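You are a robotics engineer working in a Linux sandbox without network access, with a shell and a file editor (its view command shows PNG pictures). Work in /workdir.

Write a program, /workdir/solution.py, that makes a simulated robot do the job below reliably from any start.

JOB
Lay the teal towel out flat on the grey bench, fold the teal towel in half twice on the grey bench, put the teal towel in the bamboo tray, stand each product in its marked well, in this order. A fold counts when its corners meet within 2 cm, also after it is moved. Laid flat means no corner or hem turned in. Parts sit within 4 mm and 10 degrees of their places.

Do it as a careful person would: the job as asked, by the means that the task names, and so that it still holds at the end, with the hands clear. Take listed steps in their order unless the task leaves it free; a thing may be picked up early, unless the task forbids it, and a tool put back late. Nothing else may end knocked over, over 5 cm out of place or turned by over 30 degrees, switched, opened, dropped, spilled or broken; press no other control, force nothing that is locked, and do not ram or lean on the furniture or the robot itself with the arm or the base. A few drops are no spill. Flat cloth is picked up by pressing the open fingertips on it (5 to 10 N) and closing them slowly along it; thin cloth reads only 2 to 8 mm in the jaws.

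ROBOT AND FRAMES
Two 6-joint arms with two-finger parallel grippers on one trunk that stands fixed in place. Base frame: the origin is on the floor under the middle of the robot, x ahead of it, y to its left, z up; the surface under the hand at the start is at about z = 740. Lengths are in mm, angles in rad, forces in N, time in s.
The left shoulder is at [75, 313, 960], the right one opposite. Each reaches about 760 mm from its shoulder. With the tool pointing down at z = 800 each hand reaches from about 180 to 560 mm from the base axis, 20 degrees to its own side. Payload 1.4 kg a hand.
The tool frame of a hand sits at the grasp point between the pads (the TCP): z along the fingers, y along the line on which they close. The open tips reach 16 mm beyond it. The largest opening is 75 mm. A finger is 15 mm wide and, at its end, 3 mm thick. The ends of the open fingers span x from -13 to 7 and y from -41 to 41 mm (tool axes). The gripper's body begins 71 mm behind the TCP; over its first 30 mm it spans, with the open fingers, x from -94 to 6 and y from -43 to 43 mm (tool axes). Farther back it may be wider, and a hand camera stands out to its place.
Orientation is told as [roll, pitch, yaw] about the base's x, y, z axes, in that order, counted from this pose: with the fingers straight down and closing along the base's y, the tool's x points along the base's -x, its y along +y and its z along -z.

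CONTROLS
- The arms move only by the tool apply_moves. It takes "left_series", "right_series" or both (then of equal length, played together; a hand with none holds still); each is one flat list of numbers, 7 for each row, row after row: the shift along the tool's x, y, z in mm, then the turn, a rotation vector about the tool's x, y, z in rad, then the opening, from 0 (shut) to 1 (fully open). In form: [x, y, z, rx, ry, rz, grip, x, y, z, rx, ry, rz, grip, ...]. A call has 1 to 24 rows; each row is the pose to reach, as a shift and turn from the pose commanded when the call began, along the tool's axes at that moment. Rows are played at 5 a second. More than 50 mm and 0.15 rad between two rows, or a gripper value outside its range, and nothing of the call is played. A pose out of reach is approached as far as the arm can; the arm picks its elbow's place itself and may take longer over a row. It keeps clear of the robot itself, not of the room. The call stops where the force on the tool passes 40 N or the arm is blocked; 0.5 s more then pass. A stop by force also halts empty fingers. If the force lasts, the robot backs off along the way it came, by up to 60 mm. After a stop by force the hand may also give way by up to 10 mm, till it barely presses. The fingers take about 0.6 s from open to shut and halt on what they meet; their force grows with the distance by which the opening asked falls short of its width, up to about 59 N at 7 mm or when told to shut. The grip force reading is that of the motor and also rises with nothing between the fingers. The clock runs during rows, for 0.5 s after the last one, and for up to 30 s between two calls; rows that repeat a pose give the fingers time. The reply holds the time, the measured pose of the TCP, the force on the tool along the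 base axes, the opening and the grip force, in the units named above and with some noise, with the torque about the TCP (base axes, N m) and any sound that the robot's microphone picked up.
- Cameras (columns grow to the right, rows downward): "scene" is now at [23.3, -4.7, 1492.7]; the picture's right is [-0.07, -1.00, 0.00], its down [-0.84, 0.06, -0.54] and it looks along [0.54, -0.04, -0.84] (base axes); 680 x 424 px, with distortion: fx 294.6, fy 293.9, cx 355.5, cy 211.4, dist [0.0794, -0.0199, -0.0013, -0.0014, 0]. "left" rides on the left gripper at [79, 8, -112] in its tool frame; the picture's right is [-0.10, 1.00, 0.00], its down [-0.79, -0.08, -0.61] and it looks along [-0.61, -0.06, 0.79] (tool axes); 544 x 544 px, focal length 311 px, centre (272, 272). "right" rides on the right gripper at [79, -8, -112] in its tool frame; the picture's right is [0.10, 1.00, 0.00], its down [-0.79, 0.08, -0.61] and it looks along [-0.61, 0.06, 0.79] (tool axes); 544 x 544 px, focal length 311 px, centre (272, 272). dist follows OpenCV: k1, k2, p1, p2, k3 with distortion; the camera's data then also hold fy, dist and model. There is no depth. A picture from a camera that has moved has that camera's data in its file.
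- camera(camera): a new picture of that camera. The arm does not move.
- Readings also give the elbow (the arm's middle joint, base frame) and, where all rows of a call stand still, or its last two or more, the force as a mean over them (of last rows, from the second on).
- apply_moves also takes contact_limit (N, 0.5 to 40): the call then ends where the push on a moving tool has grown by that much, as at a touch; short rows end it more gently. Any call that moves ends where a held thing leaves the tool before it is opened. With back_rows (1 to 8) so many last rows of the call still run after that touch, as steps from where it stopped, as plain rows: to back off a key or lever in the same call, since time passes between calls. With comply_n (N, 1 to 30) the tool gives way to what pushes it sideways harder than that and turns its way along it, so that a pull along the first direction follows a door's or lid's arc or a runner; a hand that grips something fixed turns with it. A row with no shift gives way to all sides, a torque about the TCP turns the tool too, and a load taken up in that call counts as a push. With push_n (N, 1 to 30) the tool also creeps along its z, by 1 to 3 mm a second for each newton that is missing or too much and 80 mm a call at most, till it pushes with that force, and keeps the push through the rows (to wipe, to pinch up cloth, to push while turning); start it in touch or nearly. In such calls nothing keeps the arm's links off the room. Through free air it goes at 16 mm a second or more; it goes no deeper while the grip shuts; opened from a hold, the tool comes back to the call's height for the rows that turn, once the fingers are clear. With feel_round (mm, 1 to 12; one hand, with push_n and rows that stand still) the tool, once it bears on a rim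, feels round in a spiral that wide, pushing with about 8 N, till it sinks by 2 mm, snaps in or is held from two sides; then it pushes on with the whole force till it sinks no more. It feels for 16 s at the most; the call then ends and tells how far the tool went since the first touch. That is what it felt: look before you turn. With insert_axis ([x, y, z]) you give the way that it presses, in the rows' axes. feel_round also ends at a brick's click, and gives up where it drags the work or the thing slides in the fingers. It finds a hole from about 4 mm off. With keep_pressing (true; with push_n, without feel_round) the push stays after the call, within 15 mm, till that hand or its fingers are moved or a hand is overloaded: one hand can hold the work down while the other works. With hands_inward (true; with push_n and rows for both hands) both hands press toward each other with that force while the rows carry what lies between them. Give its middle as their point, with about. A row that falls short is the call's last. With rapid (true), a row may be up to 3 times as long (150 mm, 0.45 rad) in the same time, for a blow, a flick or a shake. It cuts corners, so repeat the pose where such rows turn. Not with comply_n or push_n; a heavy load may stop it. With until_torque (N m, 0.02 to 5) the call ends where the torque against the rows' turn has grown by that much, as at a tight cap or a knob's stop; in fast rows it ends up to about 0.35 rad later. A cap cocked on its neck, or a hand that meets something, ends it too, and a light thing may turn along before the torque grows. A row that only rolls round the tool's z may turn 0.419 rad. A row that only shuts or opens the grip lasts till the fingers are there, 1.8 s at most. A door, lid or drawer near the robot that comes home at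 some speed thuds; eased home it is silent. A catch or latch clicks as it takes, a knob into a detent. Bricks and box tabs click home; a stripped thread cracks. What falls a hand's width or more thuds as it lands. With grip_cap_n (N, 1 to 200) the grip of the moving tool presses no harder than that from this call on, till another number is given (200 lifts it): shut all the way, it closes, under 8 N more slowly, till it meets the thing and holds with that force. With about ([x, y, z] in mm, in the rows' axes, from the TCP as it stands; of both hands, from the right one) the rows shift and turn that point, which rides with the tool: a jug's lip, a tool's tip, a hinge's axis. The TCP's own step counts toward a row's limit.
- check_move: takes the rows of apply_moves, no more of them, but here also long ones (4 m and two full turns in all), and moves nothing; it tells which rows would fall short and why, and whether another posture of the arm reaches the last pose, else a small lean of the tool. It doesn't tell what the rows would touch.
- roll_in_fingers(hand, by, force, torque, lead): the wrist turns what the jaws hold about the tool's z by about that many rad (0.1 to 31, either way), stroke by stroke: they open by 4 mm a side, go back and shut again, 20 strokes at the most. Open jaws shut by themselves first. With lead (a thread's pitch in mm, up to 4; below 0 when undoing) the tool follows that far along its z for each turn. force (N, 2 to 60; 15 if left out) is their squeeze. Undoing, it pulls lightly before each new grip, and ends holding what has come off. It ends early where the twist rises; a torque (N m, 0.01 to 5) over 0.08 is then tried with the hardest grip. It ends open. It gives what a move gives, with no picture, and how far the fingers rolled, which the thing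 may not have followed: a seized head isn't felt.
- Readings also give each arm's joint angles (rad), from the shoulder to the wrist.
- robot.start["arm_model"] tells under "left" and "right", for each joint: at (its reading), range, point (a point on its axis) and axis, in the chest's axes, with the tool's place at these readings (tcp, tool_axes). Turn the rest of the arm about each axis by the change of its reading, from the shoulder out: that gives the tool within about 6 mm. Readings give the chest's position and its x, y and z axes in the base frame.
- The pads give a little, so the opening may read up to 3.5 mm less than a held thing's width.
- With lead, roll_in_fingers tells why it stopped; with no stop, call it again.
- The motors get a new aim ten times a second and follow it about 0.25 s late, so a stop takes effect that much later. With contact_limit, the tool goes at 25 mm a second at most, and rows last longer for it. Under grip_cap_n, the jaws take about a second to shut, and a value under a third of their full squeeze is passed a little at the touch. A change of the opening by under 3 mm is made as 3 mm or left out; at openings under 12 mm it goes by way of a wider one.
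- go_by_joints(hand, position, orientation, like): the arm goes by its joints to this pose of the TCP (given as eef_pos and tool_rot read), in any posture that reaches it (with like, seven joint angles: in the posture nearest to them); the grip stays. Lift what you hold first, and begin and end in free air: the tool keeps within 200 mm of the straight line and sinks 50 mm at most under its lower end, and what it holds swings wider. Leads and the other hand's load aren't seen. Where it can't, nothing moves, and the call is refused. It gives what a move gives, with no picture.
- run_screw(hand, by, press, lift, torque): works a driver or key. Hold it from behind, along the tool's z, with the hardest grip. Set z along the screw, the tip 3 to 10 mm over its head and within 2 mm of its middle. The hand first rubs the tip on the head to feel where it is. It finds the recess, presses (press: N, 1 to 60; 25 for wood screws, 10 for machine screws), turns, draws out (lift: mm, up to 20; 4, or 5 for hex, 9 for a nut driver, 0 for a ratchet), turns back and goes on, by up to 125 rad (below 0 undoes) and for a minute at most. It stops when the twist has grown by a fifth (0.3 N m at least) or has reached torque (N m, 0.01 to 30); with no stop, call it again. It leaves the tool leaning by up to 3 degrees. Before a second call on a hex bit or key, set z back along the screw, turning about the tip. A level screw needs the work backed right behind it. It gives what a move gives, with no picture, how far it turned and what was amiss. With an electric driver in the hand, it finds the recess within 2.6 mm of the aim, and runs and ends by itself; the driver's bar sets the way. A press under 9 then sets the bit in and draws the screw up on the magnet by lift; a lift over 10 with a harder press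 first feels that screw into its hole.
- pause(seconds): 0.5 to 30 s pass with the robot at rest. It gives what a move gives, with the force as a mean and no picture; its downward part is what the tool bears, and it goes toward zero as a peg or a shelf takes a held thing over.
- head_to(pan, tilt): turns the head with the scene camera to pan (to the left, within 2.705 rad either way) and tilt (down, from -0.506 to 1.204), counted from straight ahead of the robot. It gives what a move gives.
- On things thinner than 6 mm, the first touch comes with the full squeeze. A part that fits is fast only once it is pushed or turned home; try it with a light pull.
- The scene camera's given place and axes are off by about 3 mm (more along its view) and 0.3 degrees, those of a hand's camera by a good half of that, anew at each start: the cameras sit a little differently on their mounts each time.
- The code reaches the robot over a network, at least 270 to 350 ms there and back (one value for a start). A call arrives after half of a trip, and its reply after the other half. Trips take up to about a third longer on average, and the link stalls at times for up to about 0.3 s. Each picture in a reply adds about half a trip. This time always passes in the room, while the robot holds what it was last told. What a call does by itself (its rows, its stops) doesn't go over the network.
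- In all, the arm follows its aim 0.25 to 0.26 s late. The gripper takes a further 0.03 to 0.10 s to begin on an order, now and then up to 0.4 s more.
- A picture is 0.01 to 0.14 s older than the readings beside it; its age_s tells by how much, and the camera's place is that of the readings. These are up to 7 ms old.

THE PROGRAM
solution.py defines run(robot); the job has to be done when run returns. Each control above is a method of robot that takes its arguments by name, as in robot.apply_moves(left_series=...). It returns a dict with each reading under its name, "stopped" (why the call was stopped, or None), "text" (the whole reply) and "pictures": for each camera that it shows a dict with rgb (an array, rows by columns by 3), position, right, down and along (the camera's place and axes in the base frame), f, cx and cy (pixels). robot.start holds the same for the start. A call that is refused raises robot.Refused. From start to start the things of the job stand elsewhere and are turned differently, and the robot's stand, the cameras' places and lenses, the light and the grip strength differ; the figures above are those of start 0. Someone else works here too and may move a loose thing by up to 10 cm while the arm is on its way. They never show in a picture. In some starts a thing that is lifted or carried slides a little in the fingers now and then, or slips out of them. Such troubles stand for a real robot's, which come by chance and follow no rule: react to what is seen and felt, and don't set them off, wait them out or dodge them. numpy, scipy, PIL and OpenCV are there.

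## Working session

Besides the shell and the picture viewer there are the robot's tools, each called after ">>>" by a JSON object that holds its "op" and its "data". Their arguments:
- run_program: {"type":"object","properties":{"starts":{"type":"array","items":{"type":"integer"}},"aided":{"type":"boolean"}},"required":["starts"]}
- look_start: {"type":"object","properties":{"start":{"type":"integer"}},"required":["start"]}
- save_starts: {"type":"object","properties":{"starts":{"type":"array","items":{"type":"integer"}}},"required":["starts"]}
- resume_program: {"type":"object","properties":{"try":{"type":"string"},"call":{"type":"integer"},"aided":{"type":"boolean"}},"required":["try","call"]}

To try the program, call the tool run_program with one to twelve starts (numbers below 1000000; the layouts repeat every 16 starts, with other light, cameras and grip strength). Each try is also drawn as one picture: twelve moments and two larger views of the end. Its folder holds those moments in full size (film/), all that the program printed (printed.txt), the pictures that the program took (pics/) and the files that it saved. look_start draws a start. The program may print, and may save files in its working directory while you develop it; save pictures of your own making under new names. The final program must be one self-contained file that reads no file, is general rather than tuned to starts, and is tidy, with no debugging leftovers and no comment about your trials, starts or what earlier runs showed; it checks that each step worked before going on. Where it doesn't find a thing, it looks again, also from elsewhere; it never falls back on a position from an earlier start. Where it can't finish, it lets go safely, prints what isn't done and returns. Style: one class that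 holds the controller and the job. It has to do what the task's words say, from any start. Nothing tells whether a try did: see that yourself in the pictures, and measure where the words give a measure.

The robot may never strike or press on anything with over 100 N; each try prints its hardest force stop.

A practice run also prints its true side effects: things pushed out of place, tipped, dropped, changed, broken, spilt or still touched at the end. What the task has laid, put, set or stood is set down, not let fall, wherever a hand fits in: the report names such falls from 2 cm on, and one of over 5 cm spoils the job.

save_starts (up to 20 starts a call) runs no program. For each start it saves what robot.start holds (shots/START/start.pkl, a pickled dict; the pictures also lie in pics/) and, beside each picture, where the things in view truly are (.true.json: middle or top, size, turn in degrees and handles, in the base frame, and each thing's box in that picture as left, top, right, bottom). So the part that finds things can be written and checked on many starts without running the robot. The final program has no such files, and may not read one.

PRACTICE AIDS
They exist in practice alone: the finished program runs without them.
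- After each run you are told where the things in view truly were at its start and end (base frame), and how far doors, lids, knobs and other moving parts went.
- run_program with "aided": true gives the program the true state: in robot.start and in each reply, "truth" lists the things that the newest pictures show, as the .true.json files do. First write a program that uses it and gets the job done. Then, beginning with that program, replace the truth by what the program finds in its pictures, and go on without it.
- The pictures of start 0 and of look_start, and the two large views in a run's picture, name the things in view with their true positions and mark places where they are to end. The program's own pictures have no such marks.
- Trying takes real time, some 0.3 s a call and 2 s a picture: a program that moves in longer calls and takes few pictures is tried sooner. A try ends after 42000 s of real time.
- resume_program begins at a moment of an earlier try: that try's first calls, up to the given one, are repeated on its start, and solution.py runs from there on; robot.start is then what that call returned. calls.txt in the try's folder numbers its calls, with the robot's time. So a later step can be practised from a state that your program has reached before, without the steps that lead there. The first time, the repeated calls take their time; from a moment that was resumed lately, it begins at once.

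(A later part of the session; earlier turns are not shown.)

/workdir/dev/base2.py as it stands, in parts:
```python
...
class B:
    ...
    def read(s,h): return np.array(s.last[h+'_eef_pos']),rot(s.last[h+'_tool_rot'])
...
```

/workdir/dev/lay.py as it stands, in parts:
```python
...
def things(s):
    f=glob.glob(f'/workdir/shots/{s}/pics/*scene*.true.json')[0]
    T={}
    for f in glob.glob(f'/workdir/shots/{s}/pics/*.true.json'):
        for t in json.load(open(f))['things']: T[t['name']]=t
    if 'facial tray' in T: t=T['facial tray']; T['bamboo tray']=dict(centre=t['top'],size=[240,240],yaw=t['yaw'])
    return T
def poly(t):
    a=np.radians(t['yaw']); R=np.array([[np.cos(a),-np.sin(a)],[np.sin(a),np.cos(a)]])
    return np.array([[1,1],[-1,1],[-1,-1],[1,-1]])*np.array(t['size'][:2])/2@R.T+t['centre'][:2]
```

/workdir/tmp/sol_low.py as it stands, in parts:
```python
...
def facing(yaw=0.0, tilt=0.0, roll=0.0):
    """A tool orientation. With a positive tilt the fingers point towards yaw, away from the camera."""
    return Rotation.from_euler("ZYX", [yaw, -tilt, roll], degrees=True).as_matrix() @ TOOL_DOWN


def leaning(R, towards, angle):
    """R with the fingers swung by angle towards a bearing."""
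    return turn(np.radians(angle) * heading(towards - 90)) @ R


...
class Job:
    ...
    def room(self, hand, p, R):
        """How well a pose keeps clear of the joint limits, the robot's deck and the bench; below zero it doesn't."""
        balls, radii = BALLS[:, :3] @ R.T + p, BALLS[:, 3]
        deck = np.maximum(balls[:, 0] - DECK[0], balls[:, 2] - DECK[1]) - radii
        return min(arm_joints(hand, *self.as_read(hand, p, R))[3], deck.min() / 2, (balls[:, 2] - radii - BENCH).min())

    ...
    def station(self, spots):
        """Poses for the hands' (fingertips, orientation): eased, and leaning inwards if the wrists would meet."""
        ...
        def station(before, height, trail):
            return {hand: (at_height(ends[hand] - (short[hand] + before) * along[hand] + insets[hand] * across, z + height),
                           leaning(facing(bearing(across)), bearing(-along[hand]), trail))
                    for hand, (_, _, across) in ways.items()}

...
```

```bash
cd /workdir && cat src/e_cloth.py dev/dbg.py dev/build.py dev/x9.py dev/x8.py
```

```text
    # -------------------------------------------------------------- handling the towel

    def find_lane(self, view):
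        """The middle of the free strip of bench between the tray and the goods."""
        grid = ground(200, 520, -500, 450, BENCH + 8, 2)
        pixels = project(view, grid)
        red, green, blue = np.moveaxis(sample(view["rgb"], pixels), -1, 0)
        taken = (red > 1.5 * blue + 0.1) & (sample(view["clear"], pixels) > 0.99)
        ys = np.r_[-500, grid[taken.sum(1) > 2, 0, 1], 450]
        widest = (np.diff(ys) * (ys[:-1] < self.things["bench"][1]) * (ys[1:] > self.things["bench"][1])).argmax()
        return np.clip(-60, ys[widest] + 185, ys[widest + 1] - 185) if np.diff(ys)[widest] > 370 \
            else ys[widest:widest + 2].mean()

    def pinch_pose(self, hand, point, yaws):
        """The tool's orientation, of these yaws, for a pinch at a point, and its merit; below zero it won't do."""
        options = [(min(self.room(hand, *by_tips(point + lift * UP, facing(yaw, tilt))) for lift in (-10, 70))
                    - 2, yaw, tilt) for yaw in yaws for tilt in (0, 10, -10, 20, -20, 30, -30, 40)]
        room, yaw, tilt = max(options, key=lambda o: min(o[0], 8) - abs(o[2]) / 10 - 3 * yaws.index(o[1]))
        return facing(yaw, tilt), room

    def press(self, spots, opening, depth=14):
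        """Set the fingertips down on the cloth, each hand at its (point, rotation), and press with some 8 N."""
        self.move({hand: [by_tips(p + 14 * UP, R)] for hand, (p, R) in spots.items()}, opening=opening)
        self.move({hand: [by_tips(p + at_height(p - self.tips(hand), -depth), R)] for hand, (p, R) in spots.items()},
                  step=8)

    def pinch(self, spots, opening, depth=14, sweeps=None):
        """Press the open fingers on the cloth and close them slowly along it."""
        self.press(spots, opening, depth)
        pressed = {hand: self.aim(hand) for hand in spots}
        for _ in range(4):
            gaps = {hand: [*np.linspace(self.opening[hand], min(13, self.opening[hand]), 10)[1:], 0, 0] for hand in spots}
            if self.play({hand: [(p - 0.6 * (i % 2) * UP + (sweeps[hand] * (opening - max(gap, 6)) / 2 if sweeps else 0), R, gap) for i, gap in enumerate(gaps[hand])]
                          for hand, (p, R) in pressed.items()}):
                break
            self.opening.update({hand: self.gap(hand) * (self.gap(hand) > 13) for hand in spots})
            self.move({hand: [pose] for hand, pose in pressed.items()}, step=8)

    def holds(self, hand):
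        return self.opening[hand] == 0 and self.gap(hand) > 1.2

    def set_opening(self, hands, opening):
        self.play({hand: [(*self.aim(hand), opening)] for hand in hands})

    def rise(self, hands, by=50):
        """Lift the hands, also where a first call ends because the fingers turn out to be empty."""
        tops = [{hand: (self.tips(hand) + by * UP, self.aim(hand)[1]) for hand in hands}]
        return self.carry(tops, step=25, rest=0) or self.carry(tops, step=25, rest=0)

    def drape(self, stations, **options):
        """Carry the cloth through stations. Tells whether the hands got there and still hold it."""
        return self.carry(stations, **options) and all(self.holds(hand) for hand in stations[0])

    def let_go(self, hands=HANDS, opening=45):
        self.set_opening(hands, opening)
        self.rise(hands, 60)
        self.park(hands)

    def take_corner(self, hand, corner, grips):
        """Pinch a corner, seen as (point, inward bearing, merit), and lift it a little. Gives the grip that held."""
        point, inward, _ = corner
        for attempt, (inset, aside, twist, opening) in enumerate(grips):
            def spot():
                place = point + inset * heading(inward) - aside * SIDE[hand] * heading(inward + 90)
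                return place, *self.pinch_pose(hand, place, [inward + twist * SIDE[hand]])

            place, R, room = spot()
            if room < 0:
                continue
            if self.pose(hand)[0][2] < 830:
                self.move({hand: [by_tips(place + 75 * UP, R)]}, opening=OPEN)
            else:
                self.travel({hand: by_tips(place + 75 * UP, R)}, opening=OPEN)
            near = [c for c in self.towel_corners(self.look(hand))
                    if np.linalg.norm(c[0] - point) < 25 and abs(wrapped(c[1] - inward)) < 30]
            if not near:
                return None
            point, inward, _ = near[0]
            self.pinch({hand: spot()[:2]}, opening)
            self.rise([hand], 45)
            if self.holds(hand):
                return twist
        return None

    def spread(self):
        """Take the towel by two corners, let it hang and lay it down again."""
        corners = self.towel_corners(self.look("scene"))
        twists = {"right": self.take_corner("right", corners[0], [(24, 0, 0, 42), (33, 0, 0, 50), (40, 0, 0, 62)])}
        if twists["right"] is None:
            return False
        self.move({"right": [self.easy("right", (300, self.lane - 110, 860)),
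                             (np.array([300, self.lane - 175, 810]), facing(60, 25))]}, step=30)
        corners = self.towel_corners(self.look("scene"))
        twists["left"] = self.take_corner("left", min(corners, key=lambda c: c[0][0] / 10 - c[2]),
                                          [(28, 14, 45, 42), (33, 17, 45, 50), (38, 0, 0, 58)])
        if twists["left"] is None:
            return False
        half = min(130, np.linalg.norm(self.tips("left") - self.tips("right")) / 2 - 3)

        def hem(x, z, reach):
            return {hand: (np.array([x, self.lane + half * SIDE[hand], z]),
                           leaning(leaning(facing((twists[hand] * 0.9 - 52) * SIDE[hand]), -90 * SIDE[hand], 17), 0, reach))
                    for hand in HANDS}

        ok = (self.drape([hem(330, 880, 10), hem(450, 1025, 25), hem(530, 1045, 38)], step=30)
              and self.drape([hem(440, 890, 20), hem(325, 778, 5), hem(275, 757, -5), hem(250, 753, -12)], step=20))
        if ok:
            self.shift(HANDS, (0, 0, -12))
        self.let_go()
        return ok

    def towel_quad(self, view, z=CLOTH - 1):
        """The four corners of the towel's outline (near right, far right, far left, near left) and its area."""
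        outline, _ = self.towel_outline(view, z)
        (_, _), _, angle = cv2.minAreaRect(outline[:, :2].astype("f4"))
        angle = (angle + 45) % 90 - 45
        quad = np.array([outline[(outline @ heading(angle + a)).argmax()] for a in (-135, -45, 45, 135)])
        return quad, cv2.contourArea(outline[:, :2].astype("f4"))

    def smooth(self, quad):
        """Draw the two near corners towards the robot and apart, with the shut fingers pressing on them."""
        spots, ends = {}, {}
        for hand, corner in (("right", quad[0]), ("left", quad[3])):
            R = leaning(leaning(facing(-60 * SIDE[hand]), -90 * SIDE[hand], 10), 0, -8)
            spots[hand] = corner + 28 * unit(quad.mean(0) - corner), R
            ends[hand] = by_tips((220, self.lane + 141 * SIDE[hand], CLOTH - 13), R)
        self.travel({hand: by_tips(p + 50 * UP, R) for hand, (p, R) in spots.items()}, opening=0)
        self.press(spots, 0, 12)
        self.move({hand: [pose] for hand, pose in ends.items()}, step=10)
        self.rise(HANDS, 60)
        self.park()

    def corner_near(self, view, point, inward, z, within=35):
        near = [c[0] for c in self.towel_corners(view, z)
                if np.linalg.norm((c[0] - point)[:2]) < within and abs(wrapped(c[1] - inward)) < 30]
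        return near[0] if near else None

    def take_edge(self, grips, layers):
        """Pinch and raise corners that lie in so many layers; a grip is (corner, along, across), two directions
        into the cloth, and the fingers close along the first. Gives how far across each hand holds, or None."""
        z = BENCH + 4.5 * layers
        back, across_by, opening, roll = PINCHES[layers]
        insets = {}
        for attempt in range(3):
            def spots(height):
                return {hand: (corner + (back + 3 * attempt) * along + (across_by + 3 * attempt) * across + height * UP,
                               leaning(facing(bearing(across)), bearing(along), roll))
                        for hand, (corner, along, across) in grips.items() if hand not in insets}

            if attempt:
                self.carry([spots(60)], opening=OPEN)
            else:
                self.travel(self.station(spots(60)), opening=OPEN)
            for hand in spots(0):
                corner, along, across = grips[hand]
                corner = self.corner_near(self.look(hand), corner, bearing(along + across), z, 45)
                if corner is None:
                    return None
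                grips[hand] = corner, along, across
            poses = self.station(spots(0))
            self.pinch({hand: (p + TIP * R[:, 2], R) for hand, (p, R) in poses.items()}, opening + 6 * attempt,
                       sweeps={hand: grips[hand][1] * (layers > 1) for hand in poses})
            taken = {hand: (self.tips(hand) - grips[hand][0]) @ grips[hand][2] for hand in poses}
            self.rise(list(poses), 28)
            insets.update({hand: inset for hand, inset in taken.items() if self.holds(hand)})
            if len(insets) == len(grips):
                return insets
        return None

    def fold(self, ways, layers):
        """Fold the towel over. Each hand's way is (corner, the corner that it goes to, direction across)."""
        z = BENCH + 4.5 * layers
        insets = self.take_edge({hand: (a, unit(b - a), across) for hand, (a, b, across) in ways.items()}, layers)
        if insets is None:
            self.let_go(list(ways))
            return False
        along = {hand: at_height(unit(b - a), 0) for hand, (a, b, _) in ways.items()}
        ends = {hand: b - 20 * (layers == 1) * along[hand] for hand, (_, b, _) in ways.items()}
        short = dict.fromkeys(ways, 45)

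        def station(before, height, trail):
            return {hand: (at_height(ends[hand] - (short[hand] + before) * along[hand] + insets[hand] * across, z + height),
                           leaning(facing(bearing(across)), bearing(-along[hand]), trail))
                    for hand, (_, _, across) in ways.items()}

        ok = self.drape([station(160, 75, 0), station(100, 100, 0), station(42, 62, 0)], step=14)
        for hand, (_, _, across) in ways.items() if ok else ():
            view = self.look(hand)
            corner = self.corner_near(view, ends[hand], bearing(across - along[hand]), z)
            if corner is not None:
                ends[hand] = corner
                outline = self.towel_outline(view, BENCH + 4 + 11 * layers)[0] - corner
                width = (outline[abs(outline @ across - 15) < 15] @ -along[hand]).max()
                tips = self.tips(hand) - corner
                laid = width + np.hypot(width + tips @ along[hand], tips[2] - 15)
                short[hand] = np.clip(2 * FOLD_WIDTH[layers] - laid, 20, 70)
                self.robot.p('W', hand, corner, width.round(1), tips.round(), laid.round(), short[hand].round())
        ok = ok and self.drape([station(14, 50, 15), station(4, 32, 30), station(0, 8 + 6 * layers, 35)], step=10)
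        for hand in ways:
            self.look(hand)
        self.set_opening(list(ways), 40)
        self.carry([station(-8, 35, 30), station(-15, 75, 15)], step=15)
        return ok

    def slide(self, hand, start, end, opening=60):
        """Press on the folded towel and slide it over the bench; start and end are (point, yaw)."""
        self.travel(self.station({hand: (start[0] + 45 * UP, facing(start[1]))}), opening=opening)
        self.press({hand: (start[0], facing(start[1]))}, opening, 9)
        z = self.aim(hand)[0][2] - TIP
        self.carry([{hand: (at_height(start[0] + share * (end[0] - start[0]), z), facing(start[1] + share * (end[1] - start[1])))}
                    for share in (0.25, 0.5, 0.75, 1)], step=12)
        self.rise([hand], 60)

    def put_in_tray(self, quad, diagonal):
        along, across = unit(quad[3] - quad[0]), unit(quad[1] - quad[0])
        insets = self.take_edge({"right": (quad[0], along, across)}, 4)
        if insets is None:
            self.let_go(["right"])
            return False
        spot = at_height(self.tips("right"), BENCH + 10)
        inward = bearing(along + across * diagonal)
        tray = self.things["tray"]
        yaw = min(tray[2] + np.arange(45 * diagonal, 400, 90), key=lambda a: abs(wrapped(a - 45)))
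        length = 185 if diagonal else 130
        end = at_height(tray, BENCH + 5) - (70 if diagonal else 45) * heading(yaw)

        def station(base, way, out, height, reach):
            return {"right": (base + out * heading(way) + height * UP, leaning(facing(way + bearing(across) - inward), way, reach))}

        ok = self.drape([station(spot, inward, 0.3 * length, 0.55 * length, 8), station(spot, inward, 0.7 * length, length + 30, 15),
                         station(end, yaw, length, length + 50, 20)], step=18, rest=3)
        self.look("scene")
        ok = ok and self.drape([station(end, yaw, 0.9 * length, length, 20), station(end, yaw, 0.45 * length, 0.5 * length, 20),
                                station(end, yaw, 22, 42, 15), station(end, yaw, 0, 22, 10)], step=14)
        self.let_go(["right"], 55)
        return ok

import pickle, time, traceback
np.set_printoptions(suppress=True,linewidth=220,precision=1)
class Spy:
    def __init__(s,robot): s.r=robot; s.start=robot.start; s.Refused=robot.Refused; s.log=[]; s.n=0; s.truth={}; s.job=None; s.out=open('out.txt','w'); s.states={}; s.t0=time.time()
    def p(s,*a): print(*a,file=s.out,flush=True)
    def __getattr__(s,name):
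        def f(**k):
            import sys
            fr=sys._getframe(1); where=[]
            while fr and len(where)<7: where.append(fr.f_code.co_name); fr=fr.f_back
            where=[w for w in where if w not in('play','move','f','run','main','<module>','<dictcomp>','<listcomp>')][:3]
            r=getattr(s.r,name)(**k); s.n+=1; j=s.job
            s.log.append((name,k,r,j and pickle.dumps((j.errors,j.mounts,j.things,j.products)),where,s.n))
            for t in r.get('truth',[]): s.truth[t['name']]=t
            if name=='camera':
                t={t['name']:t for t in r.get('truth',[])}.get('teal towel')
                s.p(s.n,'cam',k['camera'],'/'.join(where),*([np.array(t['own_corners']).astype(int).tolist(),t['top_z'],t['lies_open']] if t and SHOW_TOWEL else []))
            if name=='apply_moves' and j:
                old=j.reading; j.reading=r
                x=[l for l in r['text'].split('\n') if l and not l.startswith(('left_','right_','clock','chest','head','left joints','right joints'))]
                for h in HANDS:
                    if h+'_series' in k:
                        p,R=j.pose(h); q,Q=j.aim(h)
                        s.p(s.n,r['clock'],'/'.join(where),h[0],'tips',j.tips(h),'err',p-q,np.degrees(rotvec(R@Q.T)),'F',r[h+'_contact_force'],'gap',r[h+'_finger_gap'])
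                if x: s.p('     >>',x)
                j.reading=old
            return r
        return f
    def mark(s,tag):
        j=s.job; s.states[tag]=(s.n,pickle.dumps({k:v for k,v in j.__dict__.items() if k!='robot'})); s.p('==== MARK',tag,s.n,j.reading.get('clock'),round(time.time()-s.t0))
    def save(s):
        pickle.dump((s.start,s.log),open('log.pkl','wb')); pickle.dump(s.states,open('states.pkl','wb'))
SHOW_TOWEL=True
def run(robot):
    spy=Spy(robot); global STATE; STATE=None
    if STATES and robot.start.get('clock',1)>0:
        def far(st):
            r=pickle.loads(st[1])['reading']
            if 'left_eef_pos' in robot.start: return sum(np.abs(np.array(r[k])-robot.start[k]).sum() for k in('left_eef_pos','right_eef_pos','clock'))
            return np.abs(np.array(next(iter(robot.start['pictures'].values()))['position'])-pickle.loads(st[1]).get('_eye',0)).sum()
        STATE=min(STATES,key=far); spy.p('RESUME',STATE[2],far(STATE),list(robot.start)[:8])
    if STATE:
        j=Job.__new__(Job); j.__dict__.update(pickle.loads(STATE[1])); j.robot=spy; spy.n=STATE[0]
    else: j=Job(spy)
    spy.job=j
    try: main(j,spy)
    except Exception as e: print('EXC',repr(e)[:150]); spy.p(traceback.format_exc())
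    spy.save()
"build.py EXPERIMENT [RUNPREFIX MARK] -> solution.py"
import sys,glob,pickle
src=''.join(open(f).read() for f in sorted(glob.glob('/workdir/src/*.py')))
if len(sys.argv)>1:
    S=[]
    for pre,mark in zip(sys.argv[2::2],sys.argv[3::2]):
        for d in sorted(glob.glob(f'/workdir/runs/{pre}*')):
            try: st=pickle.load(open(d+'/states.pkl','rb')).get(mark)
            except Exception: continue
            if st:
                calls={int(l.split()[0]):l for l in open(d+'/calls.txt') if l[0].isdigit()}; n=st[0]
                while 'camera' in calls.get(n,''): n-=1
                S.append((n,st[1],d.split('/')[-1])); print(d.split('/')[-1],n,end='; ')
    src+=f'\nSTATES={S!r}\n'+open('/workdir/dev/dbg.py').read()+open(f'/workdir/dev/{sys.argv[1]}.py').read()
compile(src,'s','exec'); open('/workdir/solution.py','w').write(src)
def corners(j,s):
    j.look('scene'); return np.array(s.truth['teal towel']['own_corners'])
def main(j,s):
    seed=int(STATE[2].split('start')[1]); c=corners(j,s); I={'left':(2,3),'right':(1,0)}
    V=[(4,19,1),(8,17,1),(4,24,1),(1,19,1),(6,19,1),(4,19,0),(12,17,1),(6,15,1),(6,22,1),(8,19,0)]
    for k,(roll,d,pl) in enumerate(V):
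        u=unit(at_height(c[[0,3]].mean(0)-c[[1,2]].mean(0),0)); A=bearing(-u); W={h:heading(A-90*SIDE[h]) for h in HANDS}
        def spots(z): return {h:(at_height(c[I[h][0]]+d*u+16*W[h],744+z),leaning(facing(A-90*SIDE[h]),A+180,roll)) for h in HANDS}
        j.travel(j.station(spots(50)),opening=42) if k==0 else j.carry([spots(40)],opening=42)
        j.pinch({h:(p+TIP*R[:,2],R) for h,(p,R) in j.station(spots(0)).items()},42,14,{h:u*pl for h in HANDS}); g={h:j.gap(h) for h in HANDS}; T={h:j.tips(h) for h in HANDS}; Q={h:j.aim(h)[1] for h in HANDS}
        j.drape([{h:(T[h]+z*UP+e*u,Q[h]) for h in HANDS} for z,e in((25,5),(70,50))],step=14); c1=corners(j,s)
        for h in HANDS: s.p('STUDY',h[0],roll,d,pl,'gap',g[h],j.gap(h),'corner',(c1[I[h][0]]-j.tips(h)).round(),'s',(315-(T[h]-c1[I[h][1]])@-u).round(),'drag',(c1-c)[I[h][1],0])
        j.carry([{h:(T[h]+12*UP-5*u,Q[h]) for h in HANDS}],step=14); j.set_opening(HANDS,42); j.rise(HANDS,40); c=corners(j,s)
        if c[[0,3],0].max()>250 or s.truth['teal towel']['lies_open']<.95: j.smooth(c); c=corners(j,s); j.travel(j.station(spots(50)),opening=42)
def tw(j,s,tag,park=True):
    if park: j.park()
    v=j.look('scene'); t=s.truth['teal towel']; c=np.array(t['own_corners']); q,a=j.towel_quad(v,752); s.mark(tag)
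    D=np.linalg.norm(c[:,None]-c,axis=-1)[np.triu_indices(4,1)]
    print(tag,t['lies_open'],np.sort(D).astype(int),t['top_z'],end=' | '); return q
def grab(j,mid,inward,ins,gap,roll,z=756):
    p=at_height(mid+ins*heading(inward),z); R=leaning(facing(wrapped(inward-90+20)-20 if abs(wrapped(inward-110))<90 else inward+90),inward,roll)
    j.travel({'right':by_tips(p+60*UP,R)},opening=gap); j.look('right'); j.pinch({'right':(p,R)},gap,18,{'right':heading(inward)}); j.look('right'); return R
def main(j,s):
    q=tw(j,s,'f2'); tray=j.things['tray']; T=at_height(tray,745); ty=(tray[2]+45)%90-45; H='right'
    if MODE=='turn':
        c=at_height(q.mean(0),756); a=bearing(q[1]-q[0]); j.slide(H,(c,125),(np.array([350,-130,756.]),125-180-a+ty/2)); q=tw(j,s,'turned')
    if MODE in('low','turn'):
        inward=bearing(q[1]-q[0])+90; R=grab(j,q[:2].mean(0) if MODE=='turn' else .65*q[0]+.35*q[1],inward,20,60,15); p=j.tips(H); R2=leaning(facing(ty),ty+90,30)
        E=T-55*heading(ty+90)-(0 if MODE=='turn' else 24)*heading(ty)
        ok=j.drape([{H:(at_height(p,790),R)},{H:(at_height(T+110*heading(ty+90)+E-T+55*heading(ty+90),815),R2)}],step=12); j.look('scene')
        ok=j.drape([{H:(at_height(E+25*heading(ty+90),805),R2)},{H:(at_height(E,765),R2)}],step=12); j.look('scene')
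    if MODE=='hang':
        inward=bearing(q[1]-q[0])-90; R=grab(j,q[2:].mean(0),inward,18,60,12); p=j.tips(H); u=heading(inward); w=heading(ty-90)
        def st(o,z,l): return {H:(at_height(T+(o-55)*w,z),leaning(facing(ty),ty-90,l))}
        ok=j.drape([{H:(at_height(p,785),R)},{H:(at_height(p+50*u,850),R)},{H:(at_height(p+110*u,915),R)},st(150,925,25)],step=12,rest=3); j.look('scene')
        ok=j.drape([st(135,880,30),st(60,815,35),st(0,768,35)],step=12); j.look('scene')
    j.set_opening([H],55); j.rise([H],70); tw(j,s,'tray')
```

>>> {"op": "run_program", "data": {"starts": [0]}}

```text
start 0: the program ran to its end; ended at 0 s after 0 calls; force stops 0; side effects: none; picture: runs/035_start0/film.png
truly, at the start (base frame, mm): teal towel middle [404.0, 1.0, 758.0], its own corners [[280.0, -23.0, 743.0], [403.0, -98.0, 743.0], [526.0, -28.0, 743.0], [370.0, 110.0, 743.0]], 35% lying open; grey bench top [600.0, -55.0, 740.0], turned -90.0 degrees; facial tray top [399.0, -414.0, 745.0], turned -112.0 degrees; facial caddy middle [657.0, 210.0, 750.0], turned 38.0 degrees; small cleanser bottle middle [473.0, 266.0, 792.0], turned -85.0 degrees; small toner bottle middle [478.0, 198.0, 788.0], turned -85.0 degrees; small serum bottle middle [467.0, 334.0, 781.0], turned -85.0 degrees; small mask jar middle [410.0, 193.0, 769.0], turned -85.0 degrees; small cream jar middle [399.0, 328.0, 768.0], turned -85.0 degrees; small eye gel vial middle [405.0, 261.0, 776.0], turned -85.0 degrees; goods board middle [439.0, 263.0, 744.0], turned -85.0 degrees; bamboo tray middle [399.0, -414.0, 751.0], turned -112.0 degrees
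truly, at the end (base frame, mm): teal towel middle [404.0, 1.0, 758.0], its own corners [[280.0, -23.0, 743.0], [403.0, -98.0, 743.0], [526.0, -28.0, 743.0], [370.0, 110.0, 743.0]], 35% lying open; grey bench top [600.0, -55.0, 740.0], turned -90.0 degrees; facial tray top [399.0, -414.0, 745.0], turned -112.0 degrees; facial caddy middle [657.0, 210.0, 750.0], turned 38.0 degrees; small cleanser bottle middle [473.0, 266.0, 792.0], turned -85.0 degrees; small toner bottle middle [478.0, 198.0, 788.0], turned -85.0 degrees; small serum bottle middle [467.0, 334.0, 781.0], turned -85.0 degrees; small mask jar middle [410.0, 193.0, 769.0], turned -85.0 degrees; small cream jar middle [399.0, 328.0, 768.0], turned -85.0 degrees; small eye gel vial middle [405.0, 261.0, 776.0], turned -85.0 degrees; goods board middle [439.0, 263.0, 744.0], turned -85.0 degrees; bamboo tray middle [399.0, -414.0, 751.0], turned -112.0 degrees
EXC TypeError("'NoneType' object is not subscriptable")
```

>>> {"op": "resume_program", "data": {"try": "022_start13", "call": 41, "aided": true}}

```text
start 13: the program ran to its end; ended at 392 s after 143 calls; force stops 0; side effects: none; picture: runs/036_start13/film.png
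truly, at the start (base frame, mm): teal towel middle [404.0, 101.0, 758.0], its own corners [[280.0, 77.0, 743.0], [403.0, 2.0, 743.0], [526.0, 72.0, 743.0], [370.0, 210.0, 743.0]], 35% lying open; grey bench top [600.0, 45.0, 740.0], turned -90.0 degrees; facial tray top [360.0, -261.0, 745.0], turned -110.0 degrees; facial caddy middle [668.0, 263.0, 750.0], turned 71.0 degrees; small cleanser bottle middle [466.0, 339.0, 792.0], turned -94.0 degrees; small toner bottle middle [461.0, 271.0, 788.0], turned -94.0 degrees; small serum bottle middle [471.0, 407.0, 781.0], turned -94.0 degrees; small mask jar middle [393.0, 276.0, 769.0], turned -94.0 degrees; small cream jar middle [373.0, 459.0, 764.0], turned 179.0 degrees; small eye gel vial middle [398.0, 344.0, 776.0], turned -94.0 degrees; bamboo tray middle [360.0, -261.0, 751.0], turned -110.0 degrees; goods board middle [432.0, 341.0, 744.0], turned -94.0 degrees
truly, at the end (base frame, mm): teal towel middle [396.0, 60.0, 743.0], its own corners [[236.0, -91.0, 747.0], [544.0, -101.0, 743.0], [562.0, 204.0, 749.0], [250.0, 224.0, 745.0]], 100% lying open; grey bench top [600.0, 45.0, 740.0], turned -90.0 degrees; facial tray top [360.0, -261.0, 745.0], turned -110.0 degrees; facial caddy middle [668.0, 263.0, 750.0], turned 71.0 degrees; small toner bottle middle [461.0, 271.0, 788.0], turned -94.0 degrees; small mask jar middle [393.0, 276.0, 769.0], turned -94.0 degrees; small cream jar middle [373.0, 459.0, 764.0], turned 179.0 degrees; goods board middle [432.0, 341.0, 744.0], turned -94.0 degrees; bamboo tray middle [360.0, -261.0, 751.0], turned -110.0 degrees
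```

```bash
cd /workdir; d=$(ls -d runs/* | tail -1); echo $d; grep -E "STUDY|Error|RESUME" $d/out.txt
```

```text
runs/036_start13
RESUME 022_start13 0.6999999999999318 ['stopped', 'text', 'clock', 'left_eef_pos', 'left_tool_rot', 'left_contact_force', 'left_mean force', 'left_wrist_torque']
STUDY l 4 19 1 gap 5.2 3.4 corner [8. 8. 1.] s 53.0 drag 27.0
STUDY r 4 19 1 gap 4.8 4.9 corner [  4. -15.  -5.] s 38.0 drag 12.0
STUDY l 8 17 1 gap 4.2 4.2 corner [11. 10. 12.] s 57.0 drag 28.0
STUDY r 8 17 1 gap 5.1 5.1 corner [  3. -19.  -7.] s 39.0 drag 16.0
STUDY l 4 24 1 gap 4.9 4.8 corner [9. 9. 0.] s 51.0 drag 6.0
STUDY r 4 24 1 gap 4.7 4.7 corner [  3. -16.  -7.] s 45.0 drag 16.0
STUDY l 1 19 1 gap 4.3 4.2 corner [ 8. 10.  8.] s 49.0 drag 21.0
STUDY r 1 19 1 gap 3.9 3.9 corner [  3. -10.  -4.] s 45.0 drag 18.0
STUDY l 6 19 1 gap 4.7 2.7 corner [10.  2.  9.] s 48.0 drag 9.0
STUDY r 6 19 1 gap 5.2 5.1 corner [  1. -17.  -8.] s 42.0 drag 15.0
STUDY l 4 19 0 gap 4.0 3.6 corner [ 8.  8. 11.] s 38.0 drag 20.0
STUDY r 4 19 0 gap 5.2 5.2 corner [  3. -13.  -4.] s 44.0 drag 25.0
STUDY l 12 17 1 gap 4.7 2.6 corner [10.  5. 10.] s 38.0 drag 9.0
STUDY r 12 17 1 gap 4.9 4.9 corner [  2. -21.  -7.] s 40.0 drag 16.0
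STUDY l 6 15 1 gap 4.2 3.6 corner [11. 15. 16.] s 37.0 drag 13.0
STUDY r 6 15 1 gap 5.1 5.1 corner [  2. -16.  -4.] s 38.0 drag 15.0
STUDY l 6 22 1 gap 4.4 4.2 corner [11.  7. 14.] s 38.0 drag 7.0
STUDY r 6 22 1 gap 5.1 5.1 corner [  2. -21.  -6.] s 44.0 drag 16.0
STUDY l 8 19 0 gap 7.4 2.9 corner [11.  7. 14.] s 33.0 drag 16.0
STUDY r 8 19 0 gap 5.5 5.3 corner [  3. -14.  -3.] s 40.0 drag 18.0
```

```bash
cd /workdir && cat dev/lay.py dev/clear.py dev/off.py dev/x3.py dev/x7.py; cat dev/grid.py dev/seq.py dev/hands.py
```

```text
import json,glob,numpy as np
def things(s):
    f=glob.glob(f'/workdir/shots/{s}/pics/*scene*.true.json')[0]
    T={}
    for f in glob.glob(f'/workdir/shots/{s}/pics/*.true.json'):
        for t in json.load(open(f))['things']: T[t['name']]=t
    if 'facial tray' in T: t=T['facial tray']; T['bamboo tray']=dict(centre=t['top'],size=[240,240],yaw=t['yaw'])
    return T
def poly(t):
    a=np.radians(t['yaw']); R=np.array([[np.cos(a),-np.sin(a)],[np.sin(a),np.cos(a)]])
    return np.array([[1,1],[-1,1],[-1,-1],[1,-1]])*np.array(t['size'][:2])/2@R.T+t['centre'][:2]
exec(open('/workdir/dev/off.py').read())
def balls(h,p,R):
    P,A,_,_=arm_joints(h,p,R)
    T=np.array([[92,0,-115,20],[-85,28,-78,17],[-85,-28,-78,17],[-44,0,-100,42],[-44,0,-140,35],[0,0,0,12]])
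    return np.r_[np.c_[T[:,:3]@R.T+p,T[:,3]],[[*(P[4]+A[4]*72),40],[*(P[4]+A[4]*30),38],[*P[3],45],[*(.7*P[3]+.3*P[2]),40]]]
def apart(st):
    a,b=(balls(h,*st[h]) for h in HANDS); return (np.linalg.norm(a[:,None,:3]-b[:,:3],axis=-1)-a[:,3,None]-b[:,3]).min()
st=pickle.load(open('/workdir/shots/0/start.pkl','rb')); J=Job(Fake(st))
def rep(st): return '[%3.0f %3.0f |%3.0f]'%(*[J.room(h,*st[h]) for h in HANDS],apart(st))
"offline access to logged pictures"
import pickle,sys,glob,time,os
import numpy as np
np.set_printoptions(suppress=True,linewidth=200,precision=2)
exec(''.join(open(f).read() for f in sorted(glob.glob('/workdir/src/*.py'))))
class Fake:
    def __init__(s,st): s.start=st
    def camera(s,camera): return s.nxt
def views_of(run,job=None):
    st,log=pickle.load(open(f'/workdir/runs/{run}/log.pkl','rb')); f=Fake(st); j=job or Job(f if 'left_eef_pos' in st else Fake(next(q[2] for q in log if 'left_eef_pos' in q[2]))); j.robot=f; V=[]; T={}
    for i,(n,k,r,*_) in enumerate(log):
        if 'left_eef_pos' in r: j.reading=r
        if n=='camera':
            f.nxt=r; v=j.look(k['camera']); v['n']=i+1; v['truth']={t['name']:t for t in r.get('truth',[])}; V.append(v); T.update(v['truth'])
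    return j,V,T
def show(v,k=1):
    im=(v['rgb'][...,::-1]*190).clip(0,255).astype('u1')
    return cv2.resize(im,None,fx=k,fy=k,interpolation=cv2.INTER_CUBIC) if k!=1 else im.copy()
def sheet(ims,W=4,f='/workdir/tmp/a.png',S=None):
    if S: ims=[cv2.resize(i,(S,S*i.shape[0]//i.shape[1]),interpolation=cv2.INTER_AREA) for i in ims]
    h=max(i.shape[0] for i in ims); w=max(i.shape[1] for i in ims)
    ims=[cv2.copyMakeBorder(i,0,h-i.shape[0],0,w-i.shape[1],0) for i in ims]
    while len(ims)%W: ims.append(ims[0]*0)
    cv2.imwrite(f,np.vstack([np.hstack(ims[i:i+W]) for i in range(0,len(ims),W)]))
def tw(j,s,tag):
    v=j.look('scene'); t=s.truth['teal towel']; c=np.array(t['own_corners']); q,a=j.towel_quad(v); s.mark(tag)
    D=np.linalg.norm(c[:,None,:2]-c[:,:2],axis=-1)[np.triu_indices(4,1)]
    print(tag,t['lies_open'],round(a/315**2,2),np.sort(D).astype(int)[:(0 if tag[0]=='s' else 2 if tag=='f1' else 6)],t['top_z'],end=' | '); return q
def main(j,s):
    if not STATE:
        s.p('cal',j.calibrate().round(2).tolist(),j.things); j.park(); j.lane=j.find_lane(j.look('scene')); s.p('lane',j.lane); s.mark('cal')
    if not j.spread(): tw(j,s,'sfail'); return
    q=tw(j,s,'spread'); j.smooth(q); q=tw(j,s,'smooth')
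    ok=j.fold(q,744,12,42,0,(380,j.lane+55),-48); q=tw(j,s,'f1')
    if not ok: return
    ok=j.fold(q,748,16,50,30,(320,j.lane-20),0); q=tw(j,s,'f2')
def tw(j,s,tag):
    j.park(); v=j.look('scene'); t=s.truth['teal towel']; c=np.array(t['own_corners']); q,a=j.towel_quad(v); s.mark(tag)
    D=np.linalg.norm(c[:,None,:2]-c[:,:2],axis=-1)[np.triu_indices(4,1)]
    print(tag,t['lies_open'],np.sort(D).astype(int)[:(0 if tag[0]=='s' else 2 if tag=='f1' else 6)],t['top_z'],end=' | '); return q
def main(j,s):
    q=tw(j,s,'smooth')
    ok=j.fold({'right':(q[1],q[0],unit(q[2]-q[1])),'left':(q[2],q[3],unit(q[1]-q[2]))},1); [j.look(h) for h in HANDS]; q=tw(j,s,'f1')
    if not ok: return
    h='right' if j.lane<10 else 'left'; a,b=(q[3],q[0])[::-SIDE[h]]
    ok=j.fold({h:(a,b,np.cross(UP,unit(q[0]-q[3])))},2); j.look(h); q=tw(j,s,'f2')
"grid.py RUN what[,what] : rectified scene pictures of all starts of a run; what = index into the scene views"
exec(open('/workdir/dev/off.py').read())
def load(d):
    st,log=pickle.load(open(d+'/log.pkl','rb')); f=Fake(st); j=Job(Fake(next(q[2] for q in log if 'left_eef_pos' in q[2]))); j.robot=f
    if 'left_eef_pos' in st: j.reading=st
    return j,f,log
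def views(d,cams=('scene','left','right'),sel=None):
    j,f,log=load(d); V=[]
    for n,k,r,state,where,i in log:
        if 'left_eef_pos' in r: j.reading=r
        if n=='camera' and k['camera'] in cams and (sel is None or sel(i,where)):
            j.errors,j.mounts,j.things,j.products=pickle.loads(state); f.nxt=r; v=j.look(k['camera']); v.update(n=i,where=where,truth={t['name']:t for t in r.get('truth',[])},reading=j.reading,state=state); V.append(v)
    return j,V
def level(v,box=(160,620,-290,170),lane=0,k=1.):
    g=ground(box[0],box[1],box[2]+lane,box[3]+lane,744,k); im=(sample(v['rgb'],project(v,g))[...,::-1]*190).clip(0,255).astype('u1'); im=np.rot90(im.transpose(1,0,2),2).copy()
    px=lambda q:(int(im.shape[1]-1-(q[1]-g[0,0,1])/k),int(im.shape[0]-1-(q[0]-g[0,0,0])/k))
    for q in v['truth'].get('teal towel',{}).get('own_corners',[]): cv2.circle(im,px(q),3,(0,0,255),-1)
    return im,px
if __name__=='__main__':
    ims=[]; idx=[int(a) for a in sys.argv[2].split(',')]
    for d in sorted(glob.glob(f'/workdir/runs/{sys.argv[1]}*')):
        j,V=views(d,('scene',))
        for i in idx:
            if -len(V)<=i<len(V):
                v=V[i]; t=v['truth'].get('teal towel'); y=t['centre'][1]+60 if t else 0; im,_=level(v,lane=y)
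                cv2.putText(im,f"{d.split('start')[1]} #{v['n']} {t and t['lies_open']}",(4,22),0,.8,(0,0,0),2); ims.append(im)
    sheet(ims,int(sys.argv[3]) if len(sys.argv)>3 else 4,S=int(sys.argv[4]) if len(sys.argv)>4 else 300)
"seq.py RUNGLOB cols size [first]: all scene views, rectified around the towel, one row for each run"
exec(open('/workdir/dev/grid.py').read().split("if __name__")[0])
ims=[]; W=int(sys.argv[2]); first=int(sys.argv[4]) if len(sys.argv)>4 else 0
for pre in sys.argv[1].split(','):
  for d in sorted(glob.glob(f'/workdir/runs/{pre}*')):
    j,V=views(d,('scene',)); row=[]
    for v in V[first:][:W]:
        t=v['truth'].get('teal towel'); c=np.array(t['centre'] if t else [380,0]); x=max(160,min(c[0]-190,300))
        im,px=level(v,(x,x+380,-190,190),lane=c[1])
        if t and t['top_z']>800:
            im=show(v,3)
            for q in t['own_corners']: cv2.circle(im,tuple((project(v,q)*3).astype(int)),4,(0,0,255),-1)
            x,y=(project(v,c)*3).astype(int); im=im[max(0,y-200):y+200,max(0,x-200):x+200].copy()
        cv2.putText(im,f"{d.split('/')[-1].replace('start','')} #{v['n']}",(4,22),0,.8,(0,0,200),2); row.append(cv2.resize(im,(380,380)))
    ims+=row+[np.zeros((380,380,3),'u1')]*(W-len(row))
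sheet(ims,W,S=int(sys.argv[3]))
"hands.py RUN cols size [n,n,..] : hand pictures with true corners"
exec(open('/workdir/dev/grid.py').read().split("if __name__")[0])
ims=[]; N=[int(a) for a in sys.argv[4].split(',')] if len(sys.argv)>4 else None
for pre in sys.argv[1].split(','):
  for d in sorted(glob.glob(f'/workdir/runs/{pre}*')):
    j,V=views(d,HANDS,lambda i,w:N is None or i in N)
    for v in V:
        im=show(v)
        for k,q in enumerate(v['truth'].get('teal towel',{}).get('own_corners',[])): cv2.circle(im,tuple(project(v,q).astype(int)),4,[(0,0,255),(0,255,255),(255,0,255),(255,0,0)][k],-1)
        cv2.putText(im,f"{d.split('start')[1]} #{v['n']} {v['camera'][0]}",(4,26),0,.9,(0,0,200),2); ims.append(im)
sheet(ims,int(sys.argv[2]),S=int(sys.argv[3]))
```

```bash
cd /workdir && cat > tmp/l.py <<'E'
exec(open('/workdir/dev/clear.py').read()); exec(open('/workdir/dev/lay.py').read())
for s in range(16):
    T=things(s); tr=poly(T['bamboo tray']); bo=poly(T['goods board']); i=tr[:,1].argmax(); k=bo[:,1].argmin()
    print(s,'tray',np.array(T['bamboo tray']['centre'][:2]),(T['bamboo tray']['yaw']+45)%90-45,'leftmost',tr[i].round(),'board',bo[k].round(),'w',round(bo[k,1]-tr[i,1]),'lane',round(tr[i,1]+168),round(bo[k,1]-168),'towel',T['teal towel']['centre'][:2])
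for y in (80,100,120,140,160,180):
    print(y,[round(J.room('right',*J.station({'right':(np.array([x,y,745.]),leaning(facing(0),-90,10))})['right'])) for x in (240,260,280,300,330)])
E
python3 tmp/l.py
```

```text
0 tray [ 399. -414.] -22.0 leftmost [ 333. -258.] board [388. 158.] w 416 lane -90 -10 towel [404.0, 1.0]
1 tray [ 405. -368.] 19.0 leftmost [ 479. -215.] board [488. 147.] w 362 lane -47 -21 towel [404.0, 1.0]
2 tray [ 349. -353.] 15.0 leftmost [ 434. -206.] board [488. 132.] w 338 lane -38 -36 towel [404.0, 1.0]
3 tray [ 434. -433.] -31.0 leftmost [ 393. -268.] board [392. 166.] w 435 lane -100 -2 towel [404.0, 1.0]
4 tray [ 365. -434.] 13.0 leftmost [ 455. -290.] board [482. 116.] w 407 lane -122 -52 towel [404.0, 1.0]
5 tray [ 400. -438.] -10.0 leftmost [ 303. -299.] board [497. 112.] w 411 lane -131 -56 towel [404.0, 1.0]
6 tray [ 407. -380.] 17.0 leftmost [ 487. -230.] board [482. 137.] w 367 lane -62 -31 towel [404.0, 1.0]
7 tray [ 343. -437.] -17.0 leftmost [ 263. -287.] board [491. 109.] w 397 lane -119 -59 towel [404.0, 1.0]
8 tray [ 355. -404.] 24.0 leftmost [ 416. -246.] board [482. 148.] w 394 lane -78 -20 towel [404.0, 1.0]
9 tray [ 383. -418.] 3.0 leftmost [ 497. -292.] board [390. 103.] w 395 lane -124 -65 towel [404.0, -49.0]
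10 tray [ 419. -454.] 20.0 leftmost [ 491. -300.] board [388. 136.] w 436 lane -132 -32 towel [404.0, 1.0]
11 tray [ 324. -349.] 5.0 leftmost [ 433. -219.] board [386. 132.] w 351 lane -51 -36 towel [404.0, 1.0]
12 tray [ 448. -420.] -30.0 leftmost [ 404. -256.] board [476.  88.] w 344 lane -88 -80 towel [404.0, -49.0]
13 tray [ 360. -261.] -20.0 leftmost [ 288. -107.] board [485. 237.] w 344 lane 61 69 towel [404.0, 101.0]
14 tray [ 448. -450.] 10.0 leftmost [ 545. -311.] board [511. 166.] w 477 lane -143 -2 towel [404.0, 1.0]
15 tray [ 351. -432.] 9.0 leftmost [ 451. -295.] board [509. 146.] w 441 lane -127 -22 towel [404.0, 1.0]
80 [-3, 4, 6, 7, 12]
100 [-3, 3, 4, 12, 6]
120 [-5, 3, 4, 6, 11]
140 [-5, 0, 4, 9, 5]
160 [-5, 0, 3, 4, 11]
180 [-5, -3, 3, 6, 4]
```

```bash
cd /workdir && python3 dev/seq.py 022_start5,022_start0,021_start11 6 250 1 && grep -E "cam|MARK|>>" runs/022_start5/out.txt | cut -c1-170 | tail -12; grep -E "spread" runs/022_start5/out.txt | cut -c1-150 | tail -16
```

```text
58 cam scene look/fold/_run_code [[369, -208, 791], [392, -176, 800], [354, 127, 836], [363, 98, 779]] 951.0 0.16
     >> ['left hand out of reach, approached as far as the arm can: row 1 (row 1: the arm would meet the other arm; short by 13.0 mm and 0.052 rad)', 'right hand out of r
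     >> ['left hand out of reach, approached as far as the arm can: row 2 (row 2: the arm would meet the other arm; short by 4.0 mm and 0.0 rad)']
     >> ['left hand out of reach, approached as far as the arm can: row 1 (row 1: the arm would meet the other arm; short by 11.0 mm and 0.0 rad)']
64 cam scene look/tw/_run_code [[383, -185, 744], [415, -144, 743], [362, 135, 753], [367, 99, 743]] 779.0 0.36
==== MARK f1 64 151.7 550
66 cam left look/fold/_run_code [[383, -185, 744], [415, -144, 743], [362, 135, 753], [367, 99, 743]] 779.0 0.36
67 cam right look/fold/_run_code [[383, -185, 744], [415, -144, 743], [362, 135, 753], [367, 99, 743]] 779.0 0.36
     >> ['stopped in row 8 (right hand): the held thing left the tool; the commanded pose is now the measured one']
75 cam scene look/fold/_run_code [[454, -247, 780], [496, -201, 790], [470, 73, 909], [452, 62, 774]] 936.0 0.19
80 cam scene look/tw/_run_code [[435, -246, 743], [467, -196, 743], [337, 69, 754], [425, 67, 752]] 777.0 0.46
==== MARK f2 80 211.4 911
29 71.5 rise/take_corner/spread l tips [262.3  -1.2 788.8] err [ 0.2  0.2 -0.6] [-0.  -0.   0.1] F [5.8, -5.2, -1.2] gap 0.9
30 72.8 take_corner/spread l tips [263.8  -0.8 817.1] err [-1.5  1.1 -1.9] [0.6 0.2 0.1] F [0.1, 1.5, -0.4] gap 75.0
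31 cam left look/take_corner/spread [[293, -261, 799], [399, -120, 743], [538, 4, 743], [245, 25, 743]] 820.0 0.56
34 83.3 pinch/take_corner/spread l tips [262.1 -14.5 744.4] err [ 2.4 -9.3 14.4] [-2.2  0.2  0.3] F [1.5, -1.0, 5.8] gap 4.2
35 84.8 rise/take_corner/spread l tips [260.2 -15.4 786.3] err [-1.9 -1.4 -3.1] [-0.4  0.5  0. ] F [0.0, 0.4, -1.7] gap 4.2
36 89.1 carry/spread l tips [ 524.2   41.6 1044.2] err [-5.6 -0.5 -0.6] [-0.3  1.   0.4] F [-3.8, 0.8, -2.5] gap 4.2
36 89.1 carry/spread r tips [ 526.7 -176.6 1040.6] err [-3.1 -0.4 -4.3] [ 0.2  1.2 -0.7] F [-2.2, 0.8, -1.0] gap 4.8
37 94.6 carry/spread l tips [254.4  43.9 753.7] err [4.  1.7 0.7] [-0.  -1.8 -0.5] F [3.4, -1.4, -0.6] gap 4.2
37 94.6 carry/spread r tips [ 251.4 -176.6  752.4] err [ 1.2 -0.3 -0.6] [-0.5 -0.5 -0.5] F [-0.4, -0.4, -0.1] gap 4.5
38 96.0 shift/spread l tips [252.8  43.9 745.9] err [2.6 1.6 5. ] [ 0.4 -0.9 -0.6] F [-4.6, 5.4, 5.5] gap 4.2
38 96.0 shift/spread r tips [ 251.3 -175.7  744.5] err [1.1 0.5 3.6] [-0.6 -0.4 -0.7] F [0.9, -1.2, 5.9] gap 4.5
39 97.9 set_opening/let_go/spread l tips [252.8  35.2 749.9] err [ 2.7 -6.4  8.7] [-2.  -0.1  0.1] F [-0.3, 0.3, 3.7] gap 45.0
39 97.9 set_opening/let_go/spread r tips [ 243.4 -171.3  751.3] err [-6.2  4.6 10.2] [ 0.4  2.  -1.6] F [0.2, 1.1, 5.8] gap 44.1
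40 99.5 rise/let_go/spread l tips [251.5  36.2 806.8] err [-1.1  0.5 -2.9] [-0.   0.3 -0.1] F [-0.7, 1.1, -2.4] gap 45.0
40 99.5 rise/let_go/spread r tips [ 239.5 -167.3  809.8] err [-4.1  3.9 -1.5] [ 1.   1.  -0.8] F [1.9, 0.8, -2.8] gap 44.4
==== MARK spread 42 103.2 385
```

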